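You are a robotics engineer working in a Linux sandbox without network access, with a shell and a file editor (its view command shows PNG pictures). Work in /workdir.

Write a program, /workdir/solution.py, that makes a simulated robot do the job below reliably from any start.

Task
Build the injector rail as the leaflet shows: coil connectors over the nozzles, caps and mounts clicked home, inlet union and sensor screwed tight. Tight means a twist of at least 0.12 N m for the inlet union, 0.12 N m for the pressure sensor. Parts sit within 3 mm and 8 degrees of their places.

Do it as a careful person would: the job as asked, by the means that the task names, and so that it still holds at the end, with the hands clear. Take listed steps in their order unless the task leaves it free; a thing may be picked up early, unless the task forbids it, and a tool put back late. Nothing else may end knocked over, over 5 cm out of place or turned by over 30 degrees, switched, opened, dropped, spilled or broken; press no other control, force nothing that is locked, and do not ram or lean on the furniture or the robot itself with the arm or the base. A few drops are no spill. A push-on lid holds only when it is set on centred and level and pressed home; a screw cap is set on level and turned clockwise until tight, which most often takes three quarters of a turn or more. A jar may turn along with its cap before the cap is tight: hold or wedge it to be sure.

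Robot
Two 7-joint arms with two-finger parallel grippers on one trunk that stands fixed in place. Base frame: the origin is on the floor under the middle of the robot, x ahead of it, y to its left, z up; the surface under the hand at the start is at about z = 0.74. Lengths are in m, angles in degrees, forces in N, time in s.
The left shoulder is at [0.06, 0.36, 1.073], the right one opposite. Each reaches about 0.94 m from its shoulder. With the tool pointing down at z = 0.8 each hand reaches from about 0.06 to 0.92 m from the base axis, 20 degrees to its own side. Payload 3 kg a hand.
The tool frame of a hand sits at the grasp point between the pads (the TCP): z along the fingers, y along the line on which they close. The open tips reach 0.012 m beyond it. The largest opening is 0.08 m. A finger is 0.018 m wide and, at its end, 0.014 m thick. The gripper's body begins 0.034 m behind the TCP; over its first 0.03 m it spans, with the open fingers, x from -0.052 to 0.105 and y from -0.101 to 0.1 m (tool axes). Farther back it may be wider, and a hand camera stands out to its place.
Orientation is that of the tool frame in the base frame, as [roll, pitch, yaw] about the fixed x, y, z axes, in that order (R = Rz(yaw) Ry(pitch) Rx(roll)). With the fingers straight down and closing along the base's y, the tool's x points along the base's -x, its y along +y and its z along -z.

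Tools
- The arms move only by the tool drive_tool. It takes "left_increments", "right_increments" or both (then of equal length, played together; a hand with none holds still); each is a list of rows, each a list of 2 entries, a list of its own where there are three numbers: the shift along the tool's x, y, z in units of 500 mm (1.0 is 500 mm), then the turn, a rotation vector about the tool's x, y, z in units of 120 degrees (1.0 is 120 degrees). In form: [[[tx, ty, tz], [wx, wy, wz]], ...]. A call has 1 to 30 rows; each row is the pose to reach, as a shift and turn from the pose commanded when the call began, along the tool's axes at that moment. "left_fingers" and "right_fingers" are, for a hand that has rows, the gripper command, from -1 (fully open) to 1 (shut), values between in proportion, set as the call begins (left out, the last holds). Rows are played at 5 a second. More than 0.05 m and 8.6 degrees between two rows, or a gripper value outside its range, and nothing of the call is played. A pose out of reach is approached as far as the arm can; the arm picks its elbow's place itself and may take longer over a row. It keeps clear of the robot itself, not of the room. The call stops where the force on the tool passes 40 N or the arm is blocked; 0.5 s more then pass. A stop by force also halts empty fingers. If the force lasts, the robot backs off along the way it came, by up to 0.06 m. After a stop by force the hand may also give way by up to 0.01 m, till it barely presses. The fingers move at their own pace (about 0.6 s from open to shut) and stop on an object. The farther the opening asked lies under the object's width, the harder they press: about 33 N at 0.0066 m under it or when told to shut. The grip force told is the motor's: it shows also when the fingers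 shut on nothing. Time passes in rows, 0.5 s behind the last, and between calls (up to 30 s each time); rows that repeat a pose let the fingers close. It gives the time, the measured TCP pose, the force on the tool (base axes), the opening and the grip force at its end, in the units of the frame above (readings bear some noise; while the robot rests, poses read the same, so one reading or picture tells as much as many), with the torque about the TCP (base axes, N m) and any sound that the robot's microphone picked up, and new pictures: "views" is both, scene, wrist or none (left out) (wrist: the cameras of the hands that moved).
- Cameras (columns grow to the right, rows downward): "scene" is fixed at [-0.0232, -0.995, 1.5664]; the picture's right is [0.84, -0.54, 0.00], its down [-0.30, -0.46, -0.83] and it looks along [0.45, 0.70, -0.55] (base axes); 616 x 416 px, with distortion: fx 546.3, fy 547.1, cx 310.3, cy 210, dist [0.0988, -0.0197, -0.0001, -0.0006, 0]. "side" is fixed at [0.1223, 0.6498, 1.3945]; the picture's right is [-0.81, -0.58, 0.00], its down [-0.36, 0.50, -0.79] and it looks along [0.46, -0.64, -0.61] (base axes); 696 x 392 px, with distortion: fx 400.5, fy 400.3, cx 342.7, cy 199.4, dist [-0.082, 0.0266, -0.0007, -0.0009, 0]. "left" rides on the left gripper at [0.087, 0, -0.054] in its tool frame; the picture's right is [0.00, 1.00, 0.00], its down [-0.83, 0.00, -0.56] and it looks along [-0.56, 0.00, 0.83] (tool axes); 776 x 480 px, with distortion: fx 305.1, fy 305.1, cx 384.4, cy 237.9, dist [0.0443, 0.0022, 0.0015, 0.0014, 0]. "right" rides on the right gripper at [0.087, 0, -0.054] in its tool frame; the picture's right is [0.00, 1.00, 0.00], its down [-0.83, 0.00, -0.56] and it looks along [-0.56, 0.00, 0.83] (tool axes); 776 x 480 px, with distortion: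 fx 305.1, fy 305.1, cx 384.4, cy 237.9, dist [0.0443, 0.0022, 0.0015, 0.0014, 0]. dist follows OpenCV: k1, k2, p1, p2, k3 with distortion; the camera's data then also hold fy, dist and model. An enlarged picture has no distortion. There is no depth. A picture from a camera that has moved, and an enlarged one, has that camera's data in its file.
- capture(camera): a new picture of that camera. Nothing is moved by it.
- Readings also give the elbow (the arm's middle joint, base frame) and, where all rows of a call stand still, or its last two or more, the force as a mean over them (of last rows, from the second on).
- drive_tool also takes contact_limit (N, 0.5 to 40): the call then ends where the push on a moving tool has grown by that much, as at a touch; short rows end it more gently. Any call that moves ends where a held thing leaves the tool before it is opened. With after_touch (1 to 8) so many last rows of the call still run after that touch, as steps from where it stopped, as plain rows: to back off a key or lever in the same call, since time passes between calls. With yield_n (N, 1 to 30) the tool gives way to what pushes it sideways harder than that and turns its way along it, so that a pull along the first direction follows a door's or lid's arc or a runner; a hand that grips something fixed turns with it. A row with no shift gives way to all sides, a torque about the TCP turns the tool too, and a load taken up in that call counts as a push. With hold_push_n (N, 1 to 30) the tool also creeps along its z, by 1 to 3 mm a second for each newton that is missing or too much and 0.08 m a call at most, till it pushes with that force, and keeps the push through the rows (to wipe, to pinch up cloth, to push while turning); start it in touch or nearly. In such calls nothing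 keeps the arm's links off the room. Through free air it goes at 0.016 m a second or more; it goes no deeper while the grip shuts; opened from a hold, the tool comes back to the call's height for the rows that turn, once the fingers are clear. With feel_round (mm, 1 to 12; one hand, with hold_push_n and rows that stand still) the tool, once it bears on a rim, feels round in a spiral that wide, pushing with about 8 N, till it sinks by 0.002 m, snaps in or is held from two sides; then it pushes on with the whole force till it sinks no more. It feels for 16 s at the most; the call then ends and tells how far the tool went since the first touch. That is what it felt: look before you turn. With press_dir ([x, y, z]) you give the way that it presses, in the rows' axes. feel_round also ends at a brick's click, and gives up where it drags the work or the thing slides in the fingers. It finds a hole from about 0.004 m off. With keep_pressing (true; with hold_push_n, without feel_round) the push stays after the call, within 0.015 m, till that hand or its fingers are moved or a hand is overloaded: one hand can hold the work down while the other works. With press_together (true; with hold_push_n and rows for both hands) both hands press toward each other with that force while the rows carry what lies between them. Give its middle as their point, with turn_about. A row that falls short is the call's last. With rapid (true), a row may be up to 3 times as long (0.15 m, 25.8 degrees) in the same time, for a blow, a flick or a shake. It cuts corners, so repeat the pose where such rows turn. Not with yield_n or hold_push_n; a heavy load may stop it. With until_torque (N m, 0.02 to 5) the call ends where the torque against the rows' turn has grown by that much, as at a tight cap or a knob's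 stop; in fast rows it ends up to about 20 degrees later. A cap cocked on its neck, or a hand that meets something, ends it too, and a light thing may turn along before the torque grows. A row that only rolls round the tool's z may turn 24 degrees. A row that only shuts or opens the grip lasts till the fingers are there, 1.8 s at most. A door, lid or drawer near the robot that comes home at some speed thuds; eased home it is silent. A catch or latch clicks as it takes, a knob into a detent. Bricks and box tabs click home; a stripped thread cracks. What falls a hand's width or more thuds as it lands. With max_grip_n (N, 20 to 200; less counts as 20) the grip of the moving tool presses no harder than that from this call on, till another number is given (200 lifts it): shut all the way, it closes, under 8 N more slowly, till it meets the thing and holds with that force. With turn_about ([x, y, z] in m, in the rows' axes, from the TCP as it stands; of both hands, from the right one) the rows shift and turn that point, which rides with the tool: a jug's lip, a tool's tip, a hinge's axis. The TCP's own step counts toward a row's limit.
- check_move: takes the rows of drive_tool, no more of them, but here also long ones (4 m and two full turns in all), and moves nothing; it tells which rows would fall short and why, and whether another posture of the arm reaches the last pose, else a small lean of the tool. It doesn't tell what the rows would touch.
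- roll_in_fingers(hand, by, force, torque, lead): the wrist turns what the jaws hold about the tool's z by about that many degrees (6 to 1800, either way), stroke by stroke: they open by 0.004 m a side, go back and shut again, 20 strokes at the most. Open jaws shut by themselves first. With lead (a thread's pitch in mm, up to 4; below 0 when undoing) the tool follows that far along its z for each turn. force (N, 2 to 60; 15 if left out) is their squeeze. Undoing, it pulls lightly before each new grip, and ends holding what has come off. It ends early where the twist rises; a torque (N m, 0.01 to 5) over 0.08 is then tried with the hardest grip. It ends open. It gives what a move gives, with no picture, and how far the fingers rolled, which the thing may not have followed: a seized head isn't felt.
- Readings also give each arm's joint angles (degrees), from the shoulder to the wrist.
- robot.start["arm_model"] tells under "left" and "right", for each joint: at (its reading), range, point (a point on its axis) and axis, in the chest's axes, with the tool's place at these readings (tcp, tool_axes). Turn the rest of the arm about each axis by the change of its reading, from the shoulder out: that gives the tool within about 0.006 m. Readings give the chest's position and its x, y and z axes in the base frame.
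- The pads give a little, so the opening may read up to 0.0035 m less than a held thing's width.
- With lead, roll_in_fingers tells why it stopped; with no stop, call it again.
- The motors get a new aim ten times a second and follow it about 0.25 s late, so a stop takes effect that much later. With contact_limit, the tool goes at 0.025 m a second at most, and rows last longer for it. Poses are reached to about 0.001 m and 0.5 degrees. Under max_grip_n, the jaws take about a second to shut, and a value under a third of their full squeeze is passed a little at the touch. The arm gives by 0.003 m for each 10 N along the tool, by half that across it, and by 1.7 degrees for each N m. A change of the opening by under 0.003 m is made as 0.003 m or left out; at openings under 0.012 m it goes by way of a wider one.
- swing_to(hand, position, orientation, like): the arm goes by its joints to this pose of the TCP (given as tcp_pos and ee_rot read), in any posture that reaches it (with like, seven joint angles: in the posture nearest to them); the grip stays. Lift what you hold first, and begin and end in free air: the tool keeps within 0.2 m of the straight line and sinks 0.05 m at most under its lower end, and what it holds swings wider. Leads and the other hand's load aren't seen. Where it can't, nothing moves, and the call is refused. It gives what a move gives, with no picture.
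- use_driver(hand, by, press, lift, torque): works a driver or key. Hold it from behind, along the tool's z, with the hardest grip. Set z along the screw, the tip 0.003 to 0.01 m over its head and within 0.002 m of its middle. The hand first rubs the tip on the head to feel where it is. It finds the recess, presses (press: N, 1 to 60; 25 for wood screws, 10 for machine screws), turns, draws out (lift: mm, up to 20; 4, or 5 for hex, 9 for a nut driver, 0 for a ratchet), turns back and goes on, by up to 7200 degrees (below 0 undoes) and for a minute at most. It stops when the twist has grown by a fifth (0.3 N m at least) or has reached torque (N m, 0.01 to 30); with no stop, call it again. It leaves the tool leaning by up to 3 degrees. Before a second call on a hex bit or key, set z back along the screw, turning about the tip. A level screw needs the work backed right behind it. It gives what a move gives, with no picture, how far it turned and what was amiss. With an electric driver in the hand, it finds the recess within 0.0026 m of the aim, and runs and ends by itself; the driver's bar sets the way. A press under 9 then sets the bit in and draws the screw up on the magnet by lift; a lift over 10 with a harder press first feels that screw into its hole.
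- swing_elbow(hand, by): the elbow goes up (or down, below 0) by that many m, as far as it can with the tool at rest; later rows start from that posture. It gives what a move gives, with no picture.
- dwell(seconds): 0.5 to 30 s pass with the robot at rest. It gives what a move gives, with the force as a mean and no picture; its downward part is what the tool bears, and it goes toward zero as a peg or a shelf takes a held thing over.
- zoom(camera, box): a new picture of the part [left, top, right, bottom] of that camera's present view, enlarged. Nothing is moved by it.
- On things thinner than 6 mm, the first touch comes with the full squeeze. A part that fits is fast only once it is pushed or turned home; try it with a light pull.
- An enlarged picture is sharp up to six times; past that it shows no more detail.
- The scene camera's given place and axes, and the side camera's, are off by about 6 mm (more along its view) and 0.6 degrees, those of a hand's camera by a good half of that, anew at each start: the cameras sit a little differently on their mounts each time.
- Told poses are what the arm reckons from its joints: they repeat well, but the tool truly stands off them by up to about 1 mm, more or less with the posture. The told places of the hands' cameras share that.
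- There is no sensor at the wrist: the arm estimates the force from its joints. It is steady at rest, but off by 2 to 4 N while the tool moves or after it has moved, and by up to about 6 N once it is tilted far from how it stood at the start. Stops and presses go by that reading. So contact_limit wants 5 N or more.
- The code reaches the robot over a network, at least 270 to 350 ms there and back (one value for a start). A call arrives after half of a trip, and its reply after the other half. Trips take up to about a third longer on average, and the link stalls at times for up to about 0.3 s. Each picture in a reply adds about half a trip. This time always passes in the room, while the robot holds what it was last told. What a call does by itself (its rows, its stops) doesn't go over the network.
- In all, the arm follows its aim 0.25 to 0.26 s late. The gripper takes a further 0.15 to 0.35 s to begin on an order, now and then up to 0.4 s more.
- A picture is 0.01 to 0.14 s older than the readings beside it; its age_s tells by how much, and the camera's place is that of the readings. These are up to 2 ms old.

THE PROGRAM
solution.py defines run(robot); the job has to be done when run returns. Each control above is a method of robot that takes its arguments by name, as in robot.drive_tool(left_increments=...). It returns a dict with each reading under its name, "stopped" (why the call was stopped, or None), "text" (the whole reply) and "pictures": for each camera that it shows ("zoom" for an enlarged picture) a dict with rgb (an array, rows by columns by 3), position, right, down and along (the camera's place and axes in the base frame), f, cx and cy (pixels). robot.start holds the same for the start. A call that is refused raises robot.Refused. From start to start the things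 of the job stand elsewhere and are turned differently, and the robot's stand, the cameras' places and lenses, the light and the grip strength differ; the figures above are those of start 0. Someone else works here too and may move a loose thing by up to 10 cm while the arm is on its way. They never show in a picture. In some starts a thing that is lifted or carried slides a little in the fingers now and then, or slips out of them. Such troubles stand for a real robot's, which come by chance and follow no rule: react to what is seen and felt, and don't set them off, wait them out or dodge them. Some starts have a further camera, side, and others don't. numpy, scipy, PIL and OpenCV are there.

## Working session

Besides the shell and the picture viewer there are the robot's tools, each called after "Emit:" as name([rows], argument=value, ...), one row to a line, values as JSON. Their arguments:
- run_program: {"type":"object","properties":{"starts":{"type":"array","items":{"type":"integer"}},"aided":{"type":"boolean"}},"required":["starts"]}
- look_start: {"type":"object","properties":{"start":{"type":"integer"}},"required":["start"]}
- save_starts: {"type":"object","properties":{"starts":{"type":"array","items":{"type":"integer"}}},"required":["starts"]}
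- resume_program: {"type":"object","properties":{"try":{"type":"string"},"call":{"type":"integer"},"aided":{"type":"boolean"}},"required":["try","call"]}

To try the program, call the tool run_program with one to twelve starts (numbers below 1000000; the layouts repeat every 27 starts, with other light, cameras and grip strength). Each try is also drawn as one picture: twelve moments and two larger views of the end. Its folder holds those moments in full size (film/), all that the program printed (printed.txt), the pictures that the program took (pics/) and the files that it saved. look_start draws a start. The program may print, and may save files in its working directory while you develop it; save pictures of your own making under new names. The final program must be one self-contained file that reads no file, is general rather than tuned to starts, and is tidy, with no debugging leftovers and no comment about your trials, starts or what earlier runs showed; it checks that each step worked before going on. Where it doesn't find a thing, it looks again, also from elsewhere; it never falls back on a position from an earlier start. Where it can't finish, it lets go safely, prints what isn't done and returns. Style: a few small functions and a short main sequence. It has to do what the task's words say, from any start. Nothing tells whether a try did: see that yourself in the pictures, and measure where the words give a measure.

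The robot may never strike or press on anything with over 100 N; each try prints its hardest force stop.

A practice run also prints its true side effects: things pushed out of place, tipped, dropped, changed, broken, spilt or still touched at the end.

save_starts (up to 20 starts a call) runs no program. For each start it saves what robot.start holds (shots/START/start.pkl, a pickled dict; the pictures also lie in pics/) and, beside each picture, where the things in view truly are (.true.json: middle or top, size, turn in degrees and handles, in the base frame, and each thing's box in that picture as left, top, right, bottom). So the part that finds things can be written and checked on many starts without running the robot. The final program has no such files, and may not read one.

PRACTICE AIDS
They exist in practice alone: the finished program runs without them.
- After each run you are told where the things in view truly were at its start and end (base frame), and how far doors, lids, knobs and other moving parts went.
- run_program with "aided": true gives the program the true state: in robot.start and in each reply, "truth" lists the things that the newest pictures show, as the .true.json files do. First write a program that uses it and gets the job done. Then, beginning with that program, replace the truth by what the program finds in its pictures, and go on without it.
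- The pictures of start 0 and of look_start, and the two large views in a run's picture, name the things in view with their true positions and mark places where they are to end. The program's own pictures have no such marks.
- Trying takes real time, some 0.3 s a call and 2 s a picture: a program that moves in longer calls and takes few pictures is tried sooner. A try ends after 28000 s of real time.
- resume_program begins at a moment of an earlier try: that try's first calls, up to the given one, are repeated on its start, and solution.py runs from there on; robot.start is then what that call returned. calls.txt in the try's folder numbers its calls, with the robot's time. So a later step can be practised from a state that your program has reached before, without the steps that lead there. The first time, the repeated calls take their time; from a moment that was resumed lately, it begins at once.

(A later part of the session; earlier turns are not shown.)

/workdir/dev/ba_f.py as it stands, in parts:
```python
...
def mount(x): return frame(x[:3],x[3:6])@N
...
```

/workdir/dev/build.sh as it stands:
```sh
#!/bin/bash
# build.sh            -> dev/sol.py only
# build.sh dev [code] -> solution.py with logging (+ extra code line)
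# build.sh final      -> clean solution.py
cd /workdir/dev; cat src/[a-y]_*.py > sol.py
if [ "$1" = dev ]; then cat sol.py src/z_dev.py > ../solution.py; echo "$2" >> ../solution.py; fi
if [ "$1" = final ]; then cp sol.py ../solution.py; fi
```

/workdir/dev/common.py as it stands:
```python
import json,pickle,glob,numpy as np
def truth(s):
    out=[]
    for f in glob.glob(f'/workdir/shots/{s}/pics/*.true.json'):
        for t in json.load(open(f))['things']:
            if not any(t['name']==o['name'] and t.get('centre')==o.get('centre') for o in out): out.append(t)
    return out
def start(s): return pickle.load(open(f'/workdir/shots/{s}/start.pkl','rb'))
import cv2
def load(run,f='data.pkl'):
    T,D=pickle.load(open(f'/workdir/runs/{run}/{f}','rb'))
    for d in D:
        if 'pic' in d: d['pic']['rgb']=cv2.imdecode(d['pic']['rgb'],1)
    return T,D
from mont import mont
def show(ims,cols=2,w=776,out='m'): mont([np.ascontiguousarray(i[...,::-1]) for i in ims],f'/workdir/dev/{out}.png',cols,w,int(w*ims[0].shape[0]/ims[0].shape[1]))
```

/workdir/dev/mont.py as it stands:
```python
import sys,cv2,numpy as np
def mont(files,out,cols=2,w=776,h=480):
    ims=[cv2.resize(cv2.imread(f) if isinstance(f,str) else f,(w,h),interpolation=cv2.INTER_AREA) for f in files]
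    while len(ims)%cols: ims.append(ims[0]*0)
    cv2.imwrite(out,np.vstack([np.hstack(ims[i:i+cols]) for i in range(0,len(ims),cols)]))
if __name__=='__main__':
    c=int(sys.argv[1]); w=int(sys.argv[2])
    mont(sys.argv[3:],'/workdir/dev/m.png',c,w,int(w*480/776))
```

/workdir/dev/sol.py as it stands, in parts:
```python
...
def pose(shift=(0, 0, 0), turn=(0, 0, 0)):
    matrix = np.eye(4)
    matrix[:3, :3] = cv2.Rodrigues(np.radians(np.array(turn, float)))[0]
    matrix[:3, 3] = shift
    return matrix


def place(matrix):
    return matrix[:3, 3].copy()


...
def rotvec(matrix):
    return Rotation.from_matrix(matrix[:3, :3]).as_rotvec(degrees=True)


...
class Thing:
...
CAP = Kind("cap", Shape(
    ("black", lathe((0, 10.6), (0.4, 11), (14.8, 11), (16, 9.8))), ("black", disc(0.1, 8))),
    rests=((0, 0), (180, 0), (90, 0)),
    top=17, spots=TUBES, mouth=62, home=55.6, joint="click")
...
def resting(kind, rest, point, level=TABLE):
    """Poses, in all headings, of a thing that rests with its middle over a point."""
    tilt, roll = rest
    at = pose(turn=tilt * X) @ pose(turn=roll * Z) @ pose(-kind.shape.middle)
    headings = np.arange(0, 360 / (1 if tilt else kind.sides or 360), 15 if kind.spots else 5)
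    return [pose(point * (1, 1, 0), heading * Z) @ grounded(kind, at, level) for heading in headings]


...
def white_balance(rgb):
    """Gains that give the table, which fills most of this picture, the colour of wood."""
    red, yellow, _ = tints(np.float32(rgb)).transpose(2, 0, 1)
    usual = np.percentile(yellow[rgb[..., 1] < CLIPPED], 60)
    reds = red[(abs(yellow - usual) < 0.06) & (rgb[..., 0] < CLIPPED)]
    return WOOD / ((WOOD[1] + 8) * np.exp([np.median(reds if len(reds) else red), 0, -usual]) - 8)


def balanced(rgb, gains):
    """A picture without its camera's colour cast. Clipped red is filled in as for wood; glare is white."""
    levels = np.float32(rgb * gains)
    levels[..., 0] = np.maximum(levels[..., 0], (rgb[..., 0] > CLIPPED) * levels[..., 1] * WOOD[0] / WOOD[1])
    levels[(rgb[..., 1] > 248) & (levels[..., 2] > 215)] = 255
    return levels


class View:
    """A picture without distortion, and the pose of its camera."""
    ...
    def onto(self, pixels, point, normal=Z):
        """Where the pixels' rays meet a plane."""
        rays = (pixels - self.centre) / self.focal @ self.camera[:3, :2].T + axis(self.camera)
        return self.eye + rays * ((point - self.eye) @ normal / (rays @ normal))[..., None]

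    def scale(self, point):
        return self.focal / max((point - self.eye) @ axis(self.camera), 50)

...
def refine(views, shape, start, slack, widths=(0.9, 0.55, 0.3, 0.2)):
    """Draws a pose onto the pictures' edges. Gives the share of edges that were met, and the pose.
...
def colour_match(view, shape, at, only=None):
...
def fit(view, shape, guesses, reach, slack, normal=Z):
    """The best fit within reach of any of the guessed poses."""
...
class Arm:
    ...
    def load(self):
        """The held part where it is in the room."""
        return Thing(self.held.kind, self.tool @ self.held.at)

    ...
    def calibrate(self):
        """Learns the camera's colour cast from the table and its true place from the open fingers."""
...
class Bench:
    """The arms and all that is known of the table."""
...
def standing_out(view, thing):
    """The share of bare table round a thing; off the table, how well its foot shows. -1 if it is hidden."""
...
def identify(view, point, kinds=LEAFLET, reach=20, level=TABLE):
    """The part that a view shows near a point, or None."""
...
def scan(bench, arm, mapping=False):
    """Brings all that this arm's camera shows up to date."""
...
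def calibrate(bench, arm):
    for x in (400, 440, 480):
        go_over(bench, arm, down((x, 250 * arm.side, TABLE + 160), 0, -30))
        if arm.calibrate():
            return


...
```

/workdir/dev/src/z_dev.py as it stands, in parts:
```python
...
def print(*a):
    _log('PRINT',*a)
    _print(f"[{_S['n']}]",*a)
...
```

```bash
cd /workdir/dev; ls ../runs/043_start364/pics/*.png | wc -l; ls ../runs/043_start364/pics/*.png | sed 's/.*\///' | tr '\n' ' '; cat vv.py; grep -c zoom ../runs/043_start364/calls.txt
```

```text
271
000_left.png 000_right.png 000_scene.png 000_side.png 003_zoom.png 004_zoom.png 006_zoom.png 008_zoom.png 009_zoom.png 011_zoom.png 012_zoom.png 013_zoom.png 015_zoom.png 016_zoom.png 019_zoom.png 020_zoom.png 021_zoom.png 022_zoom.png 023_zoom.png 025_zoom.png 026_zoom.png 027_zoom.png 028_zoom.png 030_zoom.png 031_zoom.png 034_zoom.png 035_zoom.png 036_zoom.png 037_zoom.png 040_zoom.png 041_zoom.png 044_zoom.png 045_zoom.png 047_zoom.png 048_zoom.png 049_zoom.png 051_zoom.png 052_zoom.png 053_zoom.png 055_zoom.png 059_zoom.png 060_zoom.png 061_zoom.png 064_zoom.png 065_zoom.png 067_zoom.png 068_zoom.png 071_zoom.png 073_zoom.png 075_zoom.png 078_zoom.png 079_zoom.png 081_zoom.png 089_zoom.png 092_zoom.png 102_zoom.png 103_zoom.png 105_zoom.png 106_zoom.png 114_zoom.png 115_zoom.png 118_zoom.png 125_zoom.png 129_zoom.png 138_zoom.png 139_zoom.png 141_zoom.png 142_zoom.png 149_zoom.png 150_zoom.png 154_zoom.png 161_zoom.png 165_zoom.png 175_zoom.png 176_zoom.png 178_zoom.png 179_zoom.png 189_zoom.png 190_zoom.png 316_zoom.png 317_zoom.png 329_zoom.png 330_zoom.png 333_zoom.png 339_zoom.png 343_zoom.png 350_zoom.png 351_zoom.png 353_zoom.png 354_zoom.png 364_zoom.png 365_zoom.png 432_zoom.png 433_zoom.png 435_zoom.png 441_zoom.png 443_zoom.png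 445_zoom.png 446_zoom.png 454_zoom.png 455_zoom.png 457_zoom.png 463_zoom.png 464_zoom.png 466_zoom.png 467_zoom.png 472_zoom.png 473_zoom.png 477_zoom.png 483_zoom.png 484_zoom.png 486_zoom.png 487_zoom.png 492_zoom.png 493_zoom.png 495_zoom.png 501_zoom.png 502_zoom.png 505_zoom.png 506_zoom.png 511_zoom.png 512_zoom.png 516_zoom.png 522_zoom.png 523_zoom.png 525_zoom.png 526_zoom.png 531_zoom.png 532_zoom.png 535_zoom.png 541_zoom.png 542_zoom.png 544_zoom.png 545_zoom.png 550_zoom.png 551_zoom.png 553_zoom.png 560_zoom.png 561_zoom.png 563_zoom.png 564_zoom.png 569_zoom.png 570_zoom.png 574_zoom.png 586_zoom.png 593_zoom.png 594_zoom.png 596_zoom.png 597_zoom.png 602_zoom.png 603_zoom.png 605_zoom.png 611_zoom.png 612_zoom.png 614_zoom.png 615_zoom.png 623_zoom.png 624_zoom.png 626_zoom.png 632_zoom.png 633_zoom.png 635_zoom.png 636_zoom.png 644_zoom.png 645_zoom.png 648_zoom.png 654_zoom.png 655_zoom.png 657_zoom.png 658_zoom.png 665_zoom.png 666_zoom.png 668_zoom.png 669_zoom.png 671_zoom.png 672_zoom.png 673_zoom.png 674_zoom.png 675_zoom.png 676_zoom.png 677_zoom.png 678_zoom.png 679_zoom.png 680_zoom.png 681_zoom.png 682_zoom.png 683_zoom.png 684_zoom.png 685_zoom.png 687_zoom.png 688_zoom.png 689_zoom.png 690_zoom.png 691_zoom.png 692_zoom.png 697_zoom.png 698_zoom.png 700_zoom.png 701_zoom.png 702_zoom.png 703_zoom.png 704_zoom.png 705_zoom.png 706_zoom.png 707_zoom.png 708_zoom.png 709_zoom.png 710_zoom.png 711_zoom.png 712_zoom.png 714_zoom.png 715_zoom.png 716_zoom.png 717_zoom.png 718_zoom.png 719_zoom.png 720_zoom.png 721_zoom.png 723_zoom.png 724_zoom.png 726_zoom.png 727_zoom.png 728_zoom.png 729_zoom.png 730_zoom.png 731_zoom.png 732_zoom.png 733_zoom.png 734_zoom.png 735_zoom.png 736_zoom.png 737_zoom.png 739_zoom.png 740_zoom.png 741_zoom.png 742_zoom.png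 743_zoom.png 744_zoom.png 745_zoom.png 746_zoom.png 750_zoom.png 751_zoom.png 753_zoom.png 754_zoom.png 755_zoom.png 756_zoom.png 757_zoom.png 758_zoom.png 759_zoom.png 760_zoom.png 761_zoom.png 762_zoom.png 763_zoom.png 764_zoom.png 765_zoom.png 768_zoom.png 769_zoom.png 770_zoom.png 771_zoom.png 772_zoom.png 773_zoom.png 774_zoom.png 778_zoom.png 791_zoom.png 792_zoom.png 798_zoom.png 799_zoom.png 801_zoom.png 802_zoom.png 809_zoom.png 810_zoom.png "vv.py cols width files... : show saved views with fitted outlines"
import sys,pickle,glob
from sol import *
from common import show
np.set_printoptions(precision=2,suppress=True,linewidth=170)
KN={k.name:k for k in (RAIL,PLATE,*LEAFLET)}
def lv(f):
    d=pickle.load(open(f,'rb')); v=View(np.float32(cv2.imdecode(d['jpg'],1)),d['focal'],d['centre'],d['camera'])
    v.screens=[(KN[s].shape if s in KN else finger_shape(s),at) for s,at in d['screens']]
    v.items=[Thing(KN[k],at) for k,at in d['items']]; v.truth=d['truth']; v.name=f
    return v
def u8(v): return np.clip(v.rgb,0,255).astype(np.uint8)
def draw(v,t,im=None,col=(0,255,0)):
    im=u8(v) if im is None else im
    for u in v.outline(t.kind.shape,t.at)[1]: cv2.circle(im,tuple((u*16).round().astype(int)),18,col,-1,cv2.LINE_AA,4)
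    return im
def label(im,s): cv2.putText(im,s,(5,28),0,0.9,(255,255,0),2); return im
if __name__=='__main__':
    ims=[]
    for f in sys.argv[3:]:
        v=lv(f); ims.append(label(draw(v,v.items[0]) if v.items else u8(v),f.split('start')[-1][:-4]))
    show(ims,int(sys.argv[1]),int(sys.argv[2]))
267
```

```bash
cd /workdir/dev; cat raw.py; P=../runs/043_start364/pics; python raw.py 4 400 1 $P/668_zoom.png $P/669_zoom.png $P/671_zoom.png $P/672_zoom.png $P/673_zoom.png $P/676_zoom.png $P/680_zoom.png $P/687_zoom.png $P/697_zoom.png $P/698_zoom.png $P/723_zoom.png $P/724_zoom.png $P/750_zoom.png $P/751_zoom.png $P/778_zoom.png $P/810_zoom.png
```

```text
"raw.py cols width gamma files...: saved views without overlay"
from vv import *
g=float(sys.argv[3])
show([label((255*(np.clip(lv(f).rgb,0,255)/255)**g).astype(np.uint8),f.split('start')[-1][:-4]) for f in sys.argv[4:]],int(sys.argv[1]),int(sys.argv[2]))Traceback (most recent call last):
  File "/workdir/dev/raw.py", line 4, in <module>
    show([label((255*(np.clip(lv(f).rgb,0,255)/255)**g).astype(np.uint8),f.split('start')[-1][:-4]) for f in sys.argv[4:]],int(sys.argv[1]),int(sys.argv[2]))
                              ~~^^^
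  File "/workdir/dev/vv.py", line 8, in lv
    d=pickle.load(open(f,'rb')); v=View(np.float32(cv2.imdecode(d['jpg'],1)),d['focal'],d['centre'],d['camera'])
_pickle.UnpicklingError: A load persistent id instruction was encountered, but no persistent_load function was specified.
```

View /workdir/dev/m.png

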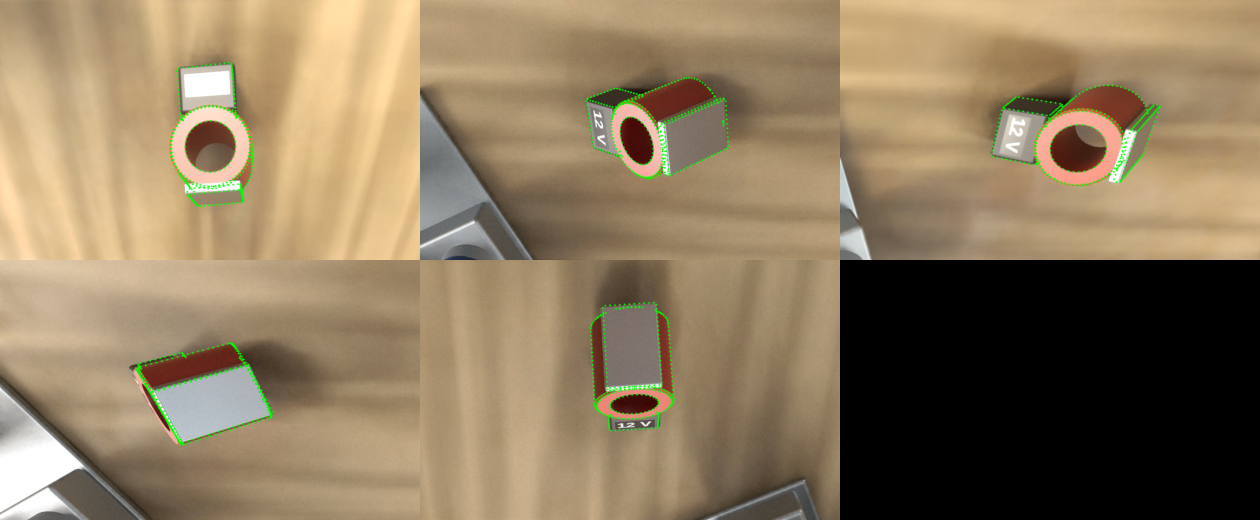

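```bash
cd /workdir/dev; cat > pp.py <<'E'
"pp.py cols width files...: montage of png pictures"
import sys,cv2,numpy as np
from common import show
ims=[]
for f in sys.argv[3:]:
    im=np.ascontiguousarray(cv2.imread(f)[...,::-1]); cv2.putText(im,f.split('start')[-1].replace('/pics','')[:-4],(5,28),0,0.9,(255,255,0),2); ims.append(im)
show(ims,int(sys.argv[1]),int(sys.argv[2]))
E
P=../runs/043_start364/pics; python pp.py 4 400 $P/668_zoom.png $P/669_zoom.png $P/671_zoom.png $P/672_zoom.png $P/673_zoom.png $P/676_zoom.png $P/680_zoom.png $P/687_zoom.png $P/697_zoom.png $P/698_zoom.png $P/723_zoom.png $P/724_zoom.png $P/750_zoom.png $P/751_zoom.png $P/778_zoom.png $P/810_zoom.png
```

```text
(no output)
```

View /workdir/dev/m.png

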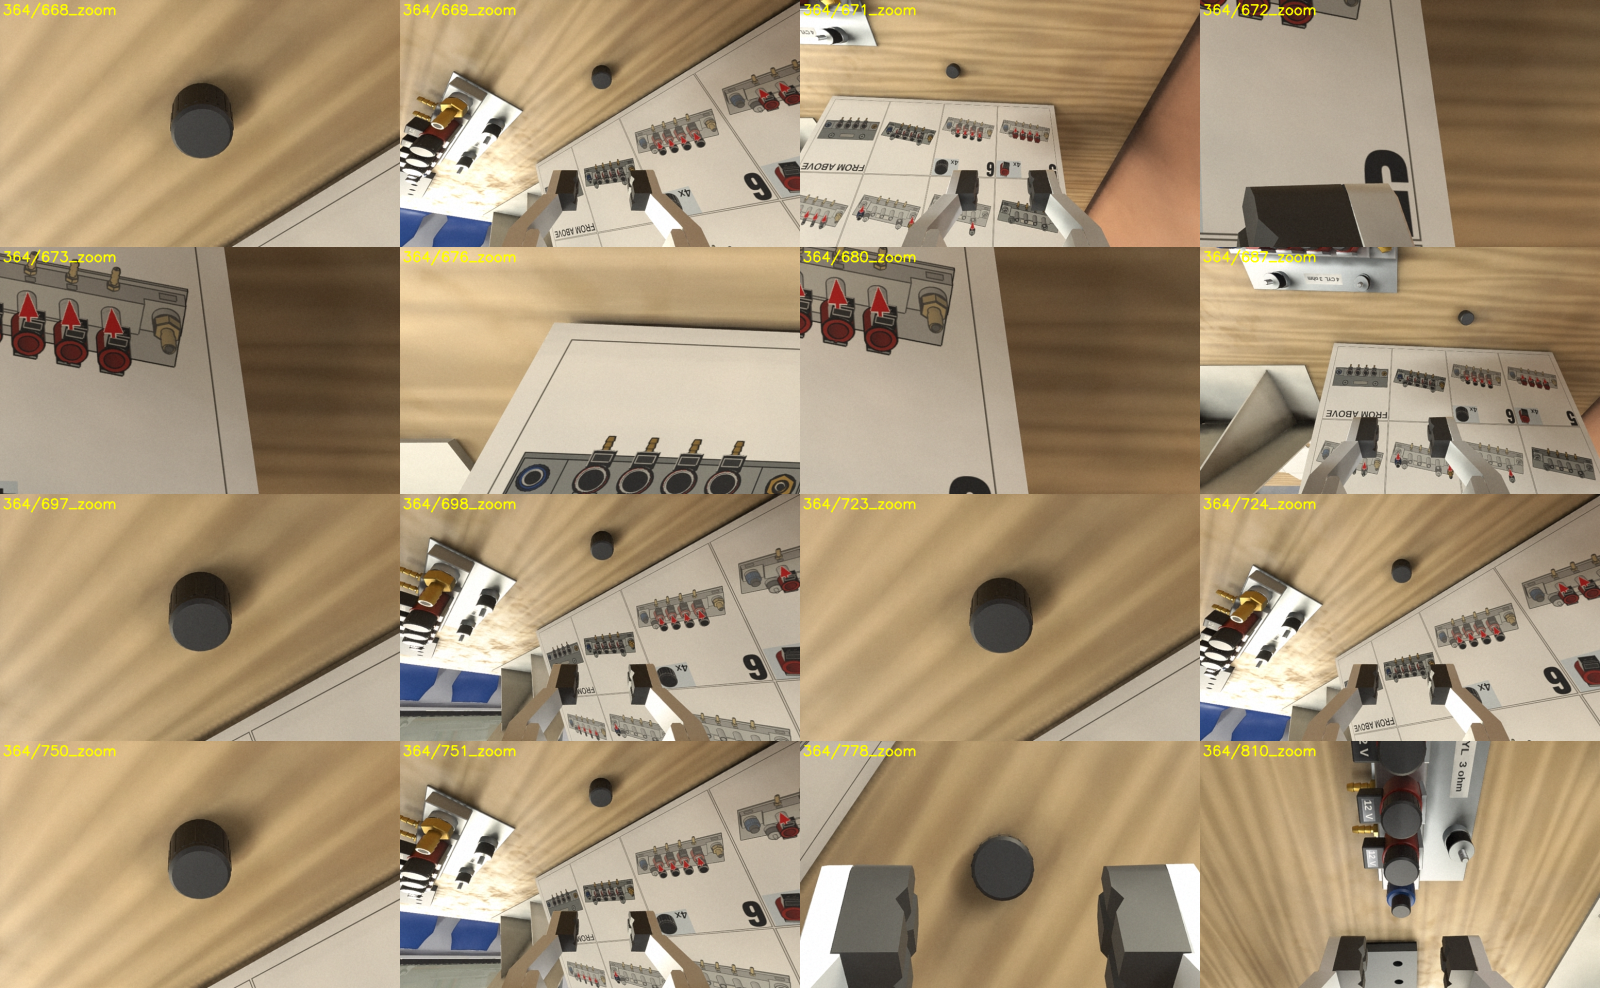

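```bash
cd /workdir/dev; cat ../runs/043_start364/pics/668_zoom.json; cat > t364.py <<'E'
import json,sys
from sol import *
np.set_printoptions(precision=2,suppress=True,linewidth=170)
P='../runs/043_start364/pics/'
def rd(n): return cv2.imread(P+n+'_zoom.png')[...,::-1]
gains=white_balance(balanced(rd('003'),1)[200:,100:-100]); print(gains, rd('003').shape)
def view(n):
    d=json.load(open(P+n+'_zoom.json'))
    axes=np.column_stack([d['right'],d['down'],d['along']])
    v=View(balanced(rd(n),gains),d['f'],(d['cx'],d['cy']),pose(1000*np.array(d['position']),rotvec(axes)))
    return v
for n in ('668','697','723','750','778'):
    v=view(n); p=np.array([717,289,748.]); p=v.onto(v.size/2,p)
    print(n,p,v.eye, v.scale(p))
    for rest in CAP.rests:
        s,at=fit(v,CAP.shape,resting(CAP,rest,p),20,(2,2,.7,.4,.4,6)); t=Thing(CAP,at)
        print('  ',rest,round(s,2),'met',round(refine([v],CAP.shape,at,(2,2,.7,.4,.4,6))[0],2),'col',round(colour_match(v,CAP.shape,at),2),'out',round(standing_out(v,t),2),t.middle)
E
python t364.py
```

```text
{"position": [0.6495, 0.3583, 0.9088], "right": [0.7072, 0.707, 0.0016], "down": [0.49, -0.4918, 0.7197], "along": [0.5096, -0.5083, -0.6943], "f": 973.4, "cx": 378.8, "cy": 510.4, "age_s": 0.107}[0.99 1.   1.04] (481, 776, 3)
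668 [717.94 292.6  748.  ] [649.5 358.3 908.8] 5.410641844699446
   (0, 0) 0.74 met 0.63 col 0.96 out 0.83 [717.86 293.45 747.98]
   (180, 0) 0.63 met 0.45 col 0.98 out 0.83 [717.46 293.82 747.88]
   (90, 0) 0.51 met 0.29 col 0.94 out 0.82 [716.46 295.15 751.02]
697 [719.15 292.14 748.  ] [646.3 361.4 886.6] 5.388530817201954
   (0, 0) 0.75 met 0.65 col 0.98 out 0.84 [718.03 293.21 747.98]
   (180, 0) 0.63 met 0.44 col 0.99 out 0.84 [717.69 293.54 747.69]
   (90, 0) 0.54 met 0.34 col 0.94 out 0.84 [715.84 295.47 750.97]
723 [718.04 292.87 748.  ] [649.5 357.4 909.2] 5.41426715729624
   (0, 0) 0.75 met 0.64 col 0.96 out 0.83 [717.94 293.37 748.07]
   (180, 0) 0.63 met 0.45 col 0.98 out 0.83 [717.58 293.7  747.93]
   (90, 0) 0.5 met 0.25 col 0.96 out 0.81 [716.43 294.79 750.98]
750 [719.24 292.33 748.  ] [647.  361.2 885.9] 5.4233529579296
   (0, 0) 0.74 met 0.64 col 0.96 out 0.83 [718.17 293.05 747.92]
   (180, 0) 0.61 met 0.42 col 0.97 out 0.84 [717.8  293.42 747.71]
   (90, 0) 0.55 met 0.35 col 0.94 out 0.85 [716.19 295.6  751.07]
778 [715.06 286.3  748.  ] [728.9 268.7 973.3] 5.370590713148285
   (0, 0) 0.72 met 0.62 col 0.93 out 0.84 [714.16 286.3  748.15]
   (180, 0) 0.6 met 0.41 col 0.99 out 0.84 [714.27 286.21 748.33]
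   (90, 0) 0.48 met 0.28 col 0.85 out 0.73 [716.87 286.66 751.02]
```

```bash
cd /workdir/dev; cat >> t364.py <<'E'
import glob
for f in sorted(glob.glob(P+'*_zoom.png')):
    n=f.split('/')[-1][:3]
    if not (8<=int(n)<=78 or 669<=int(n)<=692 or int(n) in (574,586)): continue
    v=view(n)
    if v.focal<400: print(n,'whole',v.eye); continue
    p=v.onto(v.size/2,np.array([0,0,752.])); t=identify(v,p)
    print(n,p,t and (t.kind.name,t.middle,round(t.score,2),round(t.tilt)))
E
python t364.py | tail -n +22
```

```text
008 whole [ 333.5   91.5 1023.3]
009 [605.93 273.05 752.  ] ('coil', array([601.79, 270.39, 753.59]), np.float64(0.94), 0)
011 [488.56  60.3  752.  ] ('coil', array([487.89,  57.06, 753.23]), np.float64(0.94), 0)
012 [486.78 375.84 752.  ] ('cap', array([490.16, 382.9 , 748.21]), np.float64(0.97), 0)
013 [524.36 -20.73 752.  ] ('cap', array([529.19, -25.12, 748.03]), np.float64(1.03), 0)
015 [387.64 190.17 752.  ] ('cap', array([391.71, 196.55, 748.03]), np.float64(1.05), 0)
016 [583.42 -75.68 752.  ] ('plunger', array([591.29, -83.01, 756.86]), np.float64(1.06), 0)
019 whole [ 553.8   91.  1023.4]
020 [ 704.8  -133.35  752.  ] ('pressure sensor', array([ 706.06, -138.97,  750.94]), np.float64(0.91), 90)
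021 [716.78 354.23 752.  ] ('coil', array([715.16, 358.32, 753.87]), np.float64(0.93), 0)
022 [712.39 201.66 752.  ] ('coil', array([706.47, 194.36, 753.46]), np.float64(0.99), 0)
023 [742.96 -74.36 752.  ] ('inlet union', array([746.45, -81.14, 749.64]), np.float64(0.89), 101)
025 [711.7  289.99 752.  ] ('cap', array([713.23, 292.76, 748.17]), np.float64(0.91), 0)
026 [ 666.11 -140.18  752.  ] ('plunger', array([ 661.36, -127.8 ,  757.01]), np.float64(1.08), 0)
027 [ 669.75 -179.61  752.  ] ('plunger', array([ 664.91, -166.41,  756.87]), np.float64(1.08), 0)
028 [ 683.47 -197.8   752.  ] ('plunger', array([ 678.72, -217.57,  757.15]), np.float64(1.08), 0)
030 [696.06 324.09 752.  ] ('coil', array([714.82, 354.71, 754.03]), np.float64(0.78), 0)
031 [691.92 342.48 752.  ] ('coil', array([715.07, 358.16, 753.99]), np.float64(0.93), 0)
034 whole [ 554.2  319.2 1023.5]
035 [784.71  57.51 752.  ] None
036 [766.11  65.13 752.  ] None
037 [706.77 227.17 752.  ] ('coil', array([710.39, 206.52, 753.67]), np.float64(0.77), 0)
040 whole [ 333.4  321.4 1023.1]
041 [490.57  95.28 752.  ] None
044 whole [ 333.   529.1 1023. ]
045 [593.1  307.02 752.  ] None
047 whole [ 553.4  528.6 1022.6]
048 [706.82 240.63 752.  ] None
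049 [654.25 259.87 752.  ] None
051 [704.8  387.99 752.  ] ('coil', array([716.78, 361.45, 753.61]), np.float64(0.88), 0)
052 [613.51 299.07 752.  ] None
053 [724.46 384.51 752.  ] None
055 [712.17 321.84 752.  ] ('cap', array([713.99, 297.43, 748.06]), np.float64(0.88), 0)
059 whole [ 351.9 -250.6  990.3]
060 [ 492.47 -426.09  752.  ] None
061 [491.7  -77.04 752.  ] None
064 whole [ 333.6  -90.1 1024.2]
065 [ 420.35 -347.82  752.  ] ('rubber mount', array([ 424.17, -358.98,  750.83]), np.float64(0.87), 90)
067 whole [ 553.3  -90.5 1023.6]
068 [ 723.91 -297.62  752.  ] ('rubber mount', array([ 726.95, -302.9 ,  750.96]), np.float64(0.92), 90)
071 whole [ 553.6 -321.  1023.4]
073 whole [ 333.2 -320.3 1023.6]
075 whole [ 333.1 -410.5 1023.4]
078 whole [ 553.3 -410.3 1024. ]
574 [719.01 358.92 752.  ] ('coil', array([718.9 , 359.18, 752.97]), np.float64(0.96), 0)
586 [452.17  17.72 752.  ] ('coil', array([452.54,  18.58, 753.34]), np.float64(0.96), 0)
669 whole [649.6 357.9 908.7]
671 whole [ 633.7  371.2 1023.1]
672 [925.67 506.1  752.  ] None
673 [871.11 488.7  752.  ] None
674 [901.43 500.22 752.  ] None
675 [851.74 486.85 752.  ] None
676 [777.85  73.89 752.  ] None
677 [832.74 482.69 752.  ] None
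678 [934.85 488.98 752.  ] None
679 [940.13 518.94 752.  ] None
680 [881.86 503.47 752.  ] None
681 [814.3  481.36 752.  ] None
682 [889.98 485.08 752.  ] None
683 [762.47  84.23 752.  ] None
684 [797.15  63.94 752.  ] None
685 [795.17 479.12 752.  ] None
687 whole [ 633.1  180.6 1022.7]
688 [818.29 472.97 752.  ] None
689 [792.75  53.81 752.  ] None
690 [789.87 473.02 752.  ] None
691 [711.75 281.96 752.  ] ('cap', array([714.18, 293.  , 748.12]), np.float64(1.02), 0)
692 [803.43 487.76 752.  ] None
```

Emit:
save_starts(starts=[364])

```text
shots/364: start.pkl, pics/000_scene.true.json, pics/000_right.true.json, pics/000_left.true.json, pics/000_side.true.json
```

```bash
cd /workdir/dev; cat > replay.py <<'E'
"replays the survey of a run from its pictures"
import json,sys,glob,pickle
from sol import *
import sol
np.set_printoptions(precision=1,suppress=True,linewidth=170)
P='../runs/043_start364/pics/'
names=[f.split('/')[-1][:3] for f in sorted(glob.glob(P+'*_zoom.png'))]
def pic(n):
    d=json.load(open(P+n+'_zoom.json')); d['rgb']=cv2.imread(P+n+'_zoom.png')[...,::-1]; return d
def cam(n):
    d=pic(n); return pose(1000*np.array(d['position']),rotvec(np.column_stack([d['right'],d['down'],d['along']])))
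class R:
    start=pickle.load(open('../shots/364/start.pkl','rb')); k=0
    def zoom(self,**a):
        n=names[self.k]; self.k+=1; print('   zoom',n,a['box']); return {'pictures':{'zoom':pic(n)}}
r=R(); b=Bench(r)
for a in b.arms: a.told=a.mount.copy()
def at(a,n): r.k=names.index(n); a.tool=cam(n)@inv(a.told)
def dump(): 
    for t in b.loose: print(t.kind.name,t.middle,round(t.score,2),round(t.tilt))
L,Rr=b.arms
at(L,'003'); print(L.calibrate(), place(L.mount)-place(L.told))
for n in '008 019 034 040 044 047'.split(): at(L,n); scan(b,L,True)
dump()
at(Rr,'059'); print(Rr.calibrate(), place(Rr.mount)-place(Rr.told))
for n in '064 067 071 073 075 078'.split(): at(Rr,n); scan(b,Rr,True)
dump(); print(b.table.far[::25], b.table.left,b.table.right)
pickle.dump((b.loose,L.mount,L.told,L.gains),open('r364.pkl','wb'))
E
python replay.py | grep -v zoom
```

```text
True [-0.1 -3.1 -0.9]
parts plate [ 574.7 -233.1  747.7] 1 0
rail [619.   57.  771.4] 1 0
coil [606.2 267.2 754.4] 0.94 0
coil [490.4  52.8 754.1] 0.98 0
cap [394.3 193.1 748.2] 1.04 0
plunger [595.2 -89.3 757.1] 1.09 0
pressure sensor [ 708.  -144.2  751.5] 0.92 90
coil [718.6 355.2 754.6] 0.92 0
coil [709.5 190.9 754. ] 1.01 0
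inlet union [749.1 -86.3 750.2] 0.92 100
cap [716.9 289.9 748.4] 0.87 0
plunger [ 663.2 -133.   757.1] 1.09 0
plunger [ 666.6 -171.8  757.1] 1.09 0
plunger [ 680.5 -223.8  757.1] 1.09 0
True [-1.7  8.5  7. ]
parts plate [ 574.7 -233.1  747.7] 1 0
rail [619.   57.  771.4] 1 0
coil [606.2 267.2 754.4] 0.94 0
coil [490.4  52.8 754.1] 0.98 0
cap [394.3 193.1 748.2] 1.04 0
plunger [595.2 -89.3 757.1] 1.09 0
pressure sensor [ 708.  -144.2  751.5] 0.92 90
coil [718.6 355.2 754.6] 0.92 0
coil [709.5 190.9 754. ] 1.01 0
inlet union [749.1 -86.3 750.2] 0.92 100
cap [716.9 289.9 748.4] 0.87 0
plunger [ 663.2 -133.   757.1] 1.09 0
plunger [ 666.6 -171.8  757.1] 1.09 0
plunger [ 680.5 -223.8  757.1] 1.09 0
rubber mount [ 726.3 -291.7  749.9] 1.03 90
[702 702 702 702 702 702 816 816 816 816 816 816 816 816 816 816 816 782 770 770 774 776 778 782 784 786 986 998 998 998 998 702 702 702] 658 -538
```

```bash
cd /workdir/dev; ./build.sh dev
```

```text
(no output)
```

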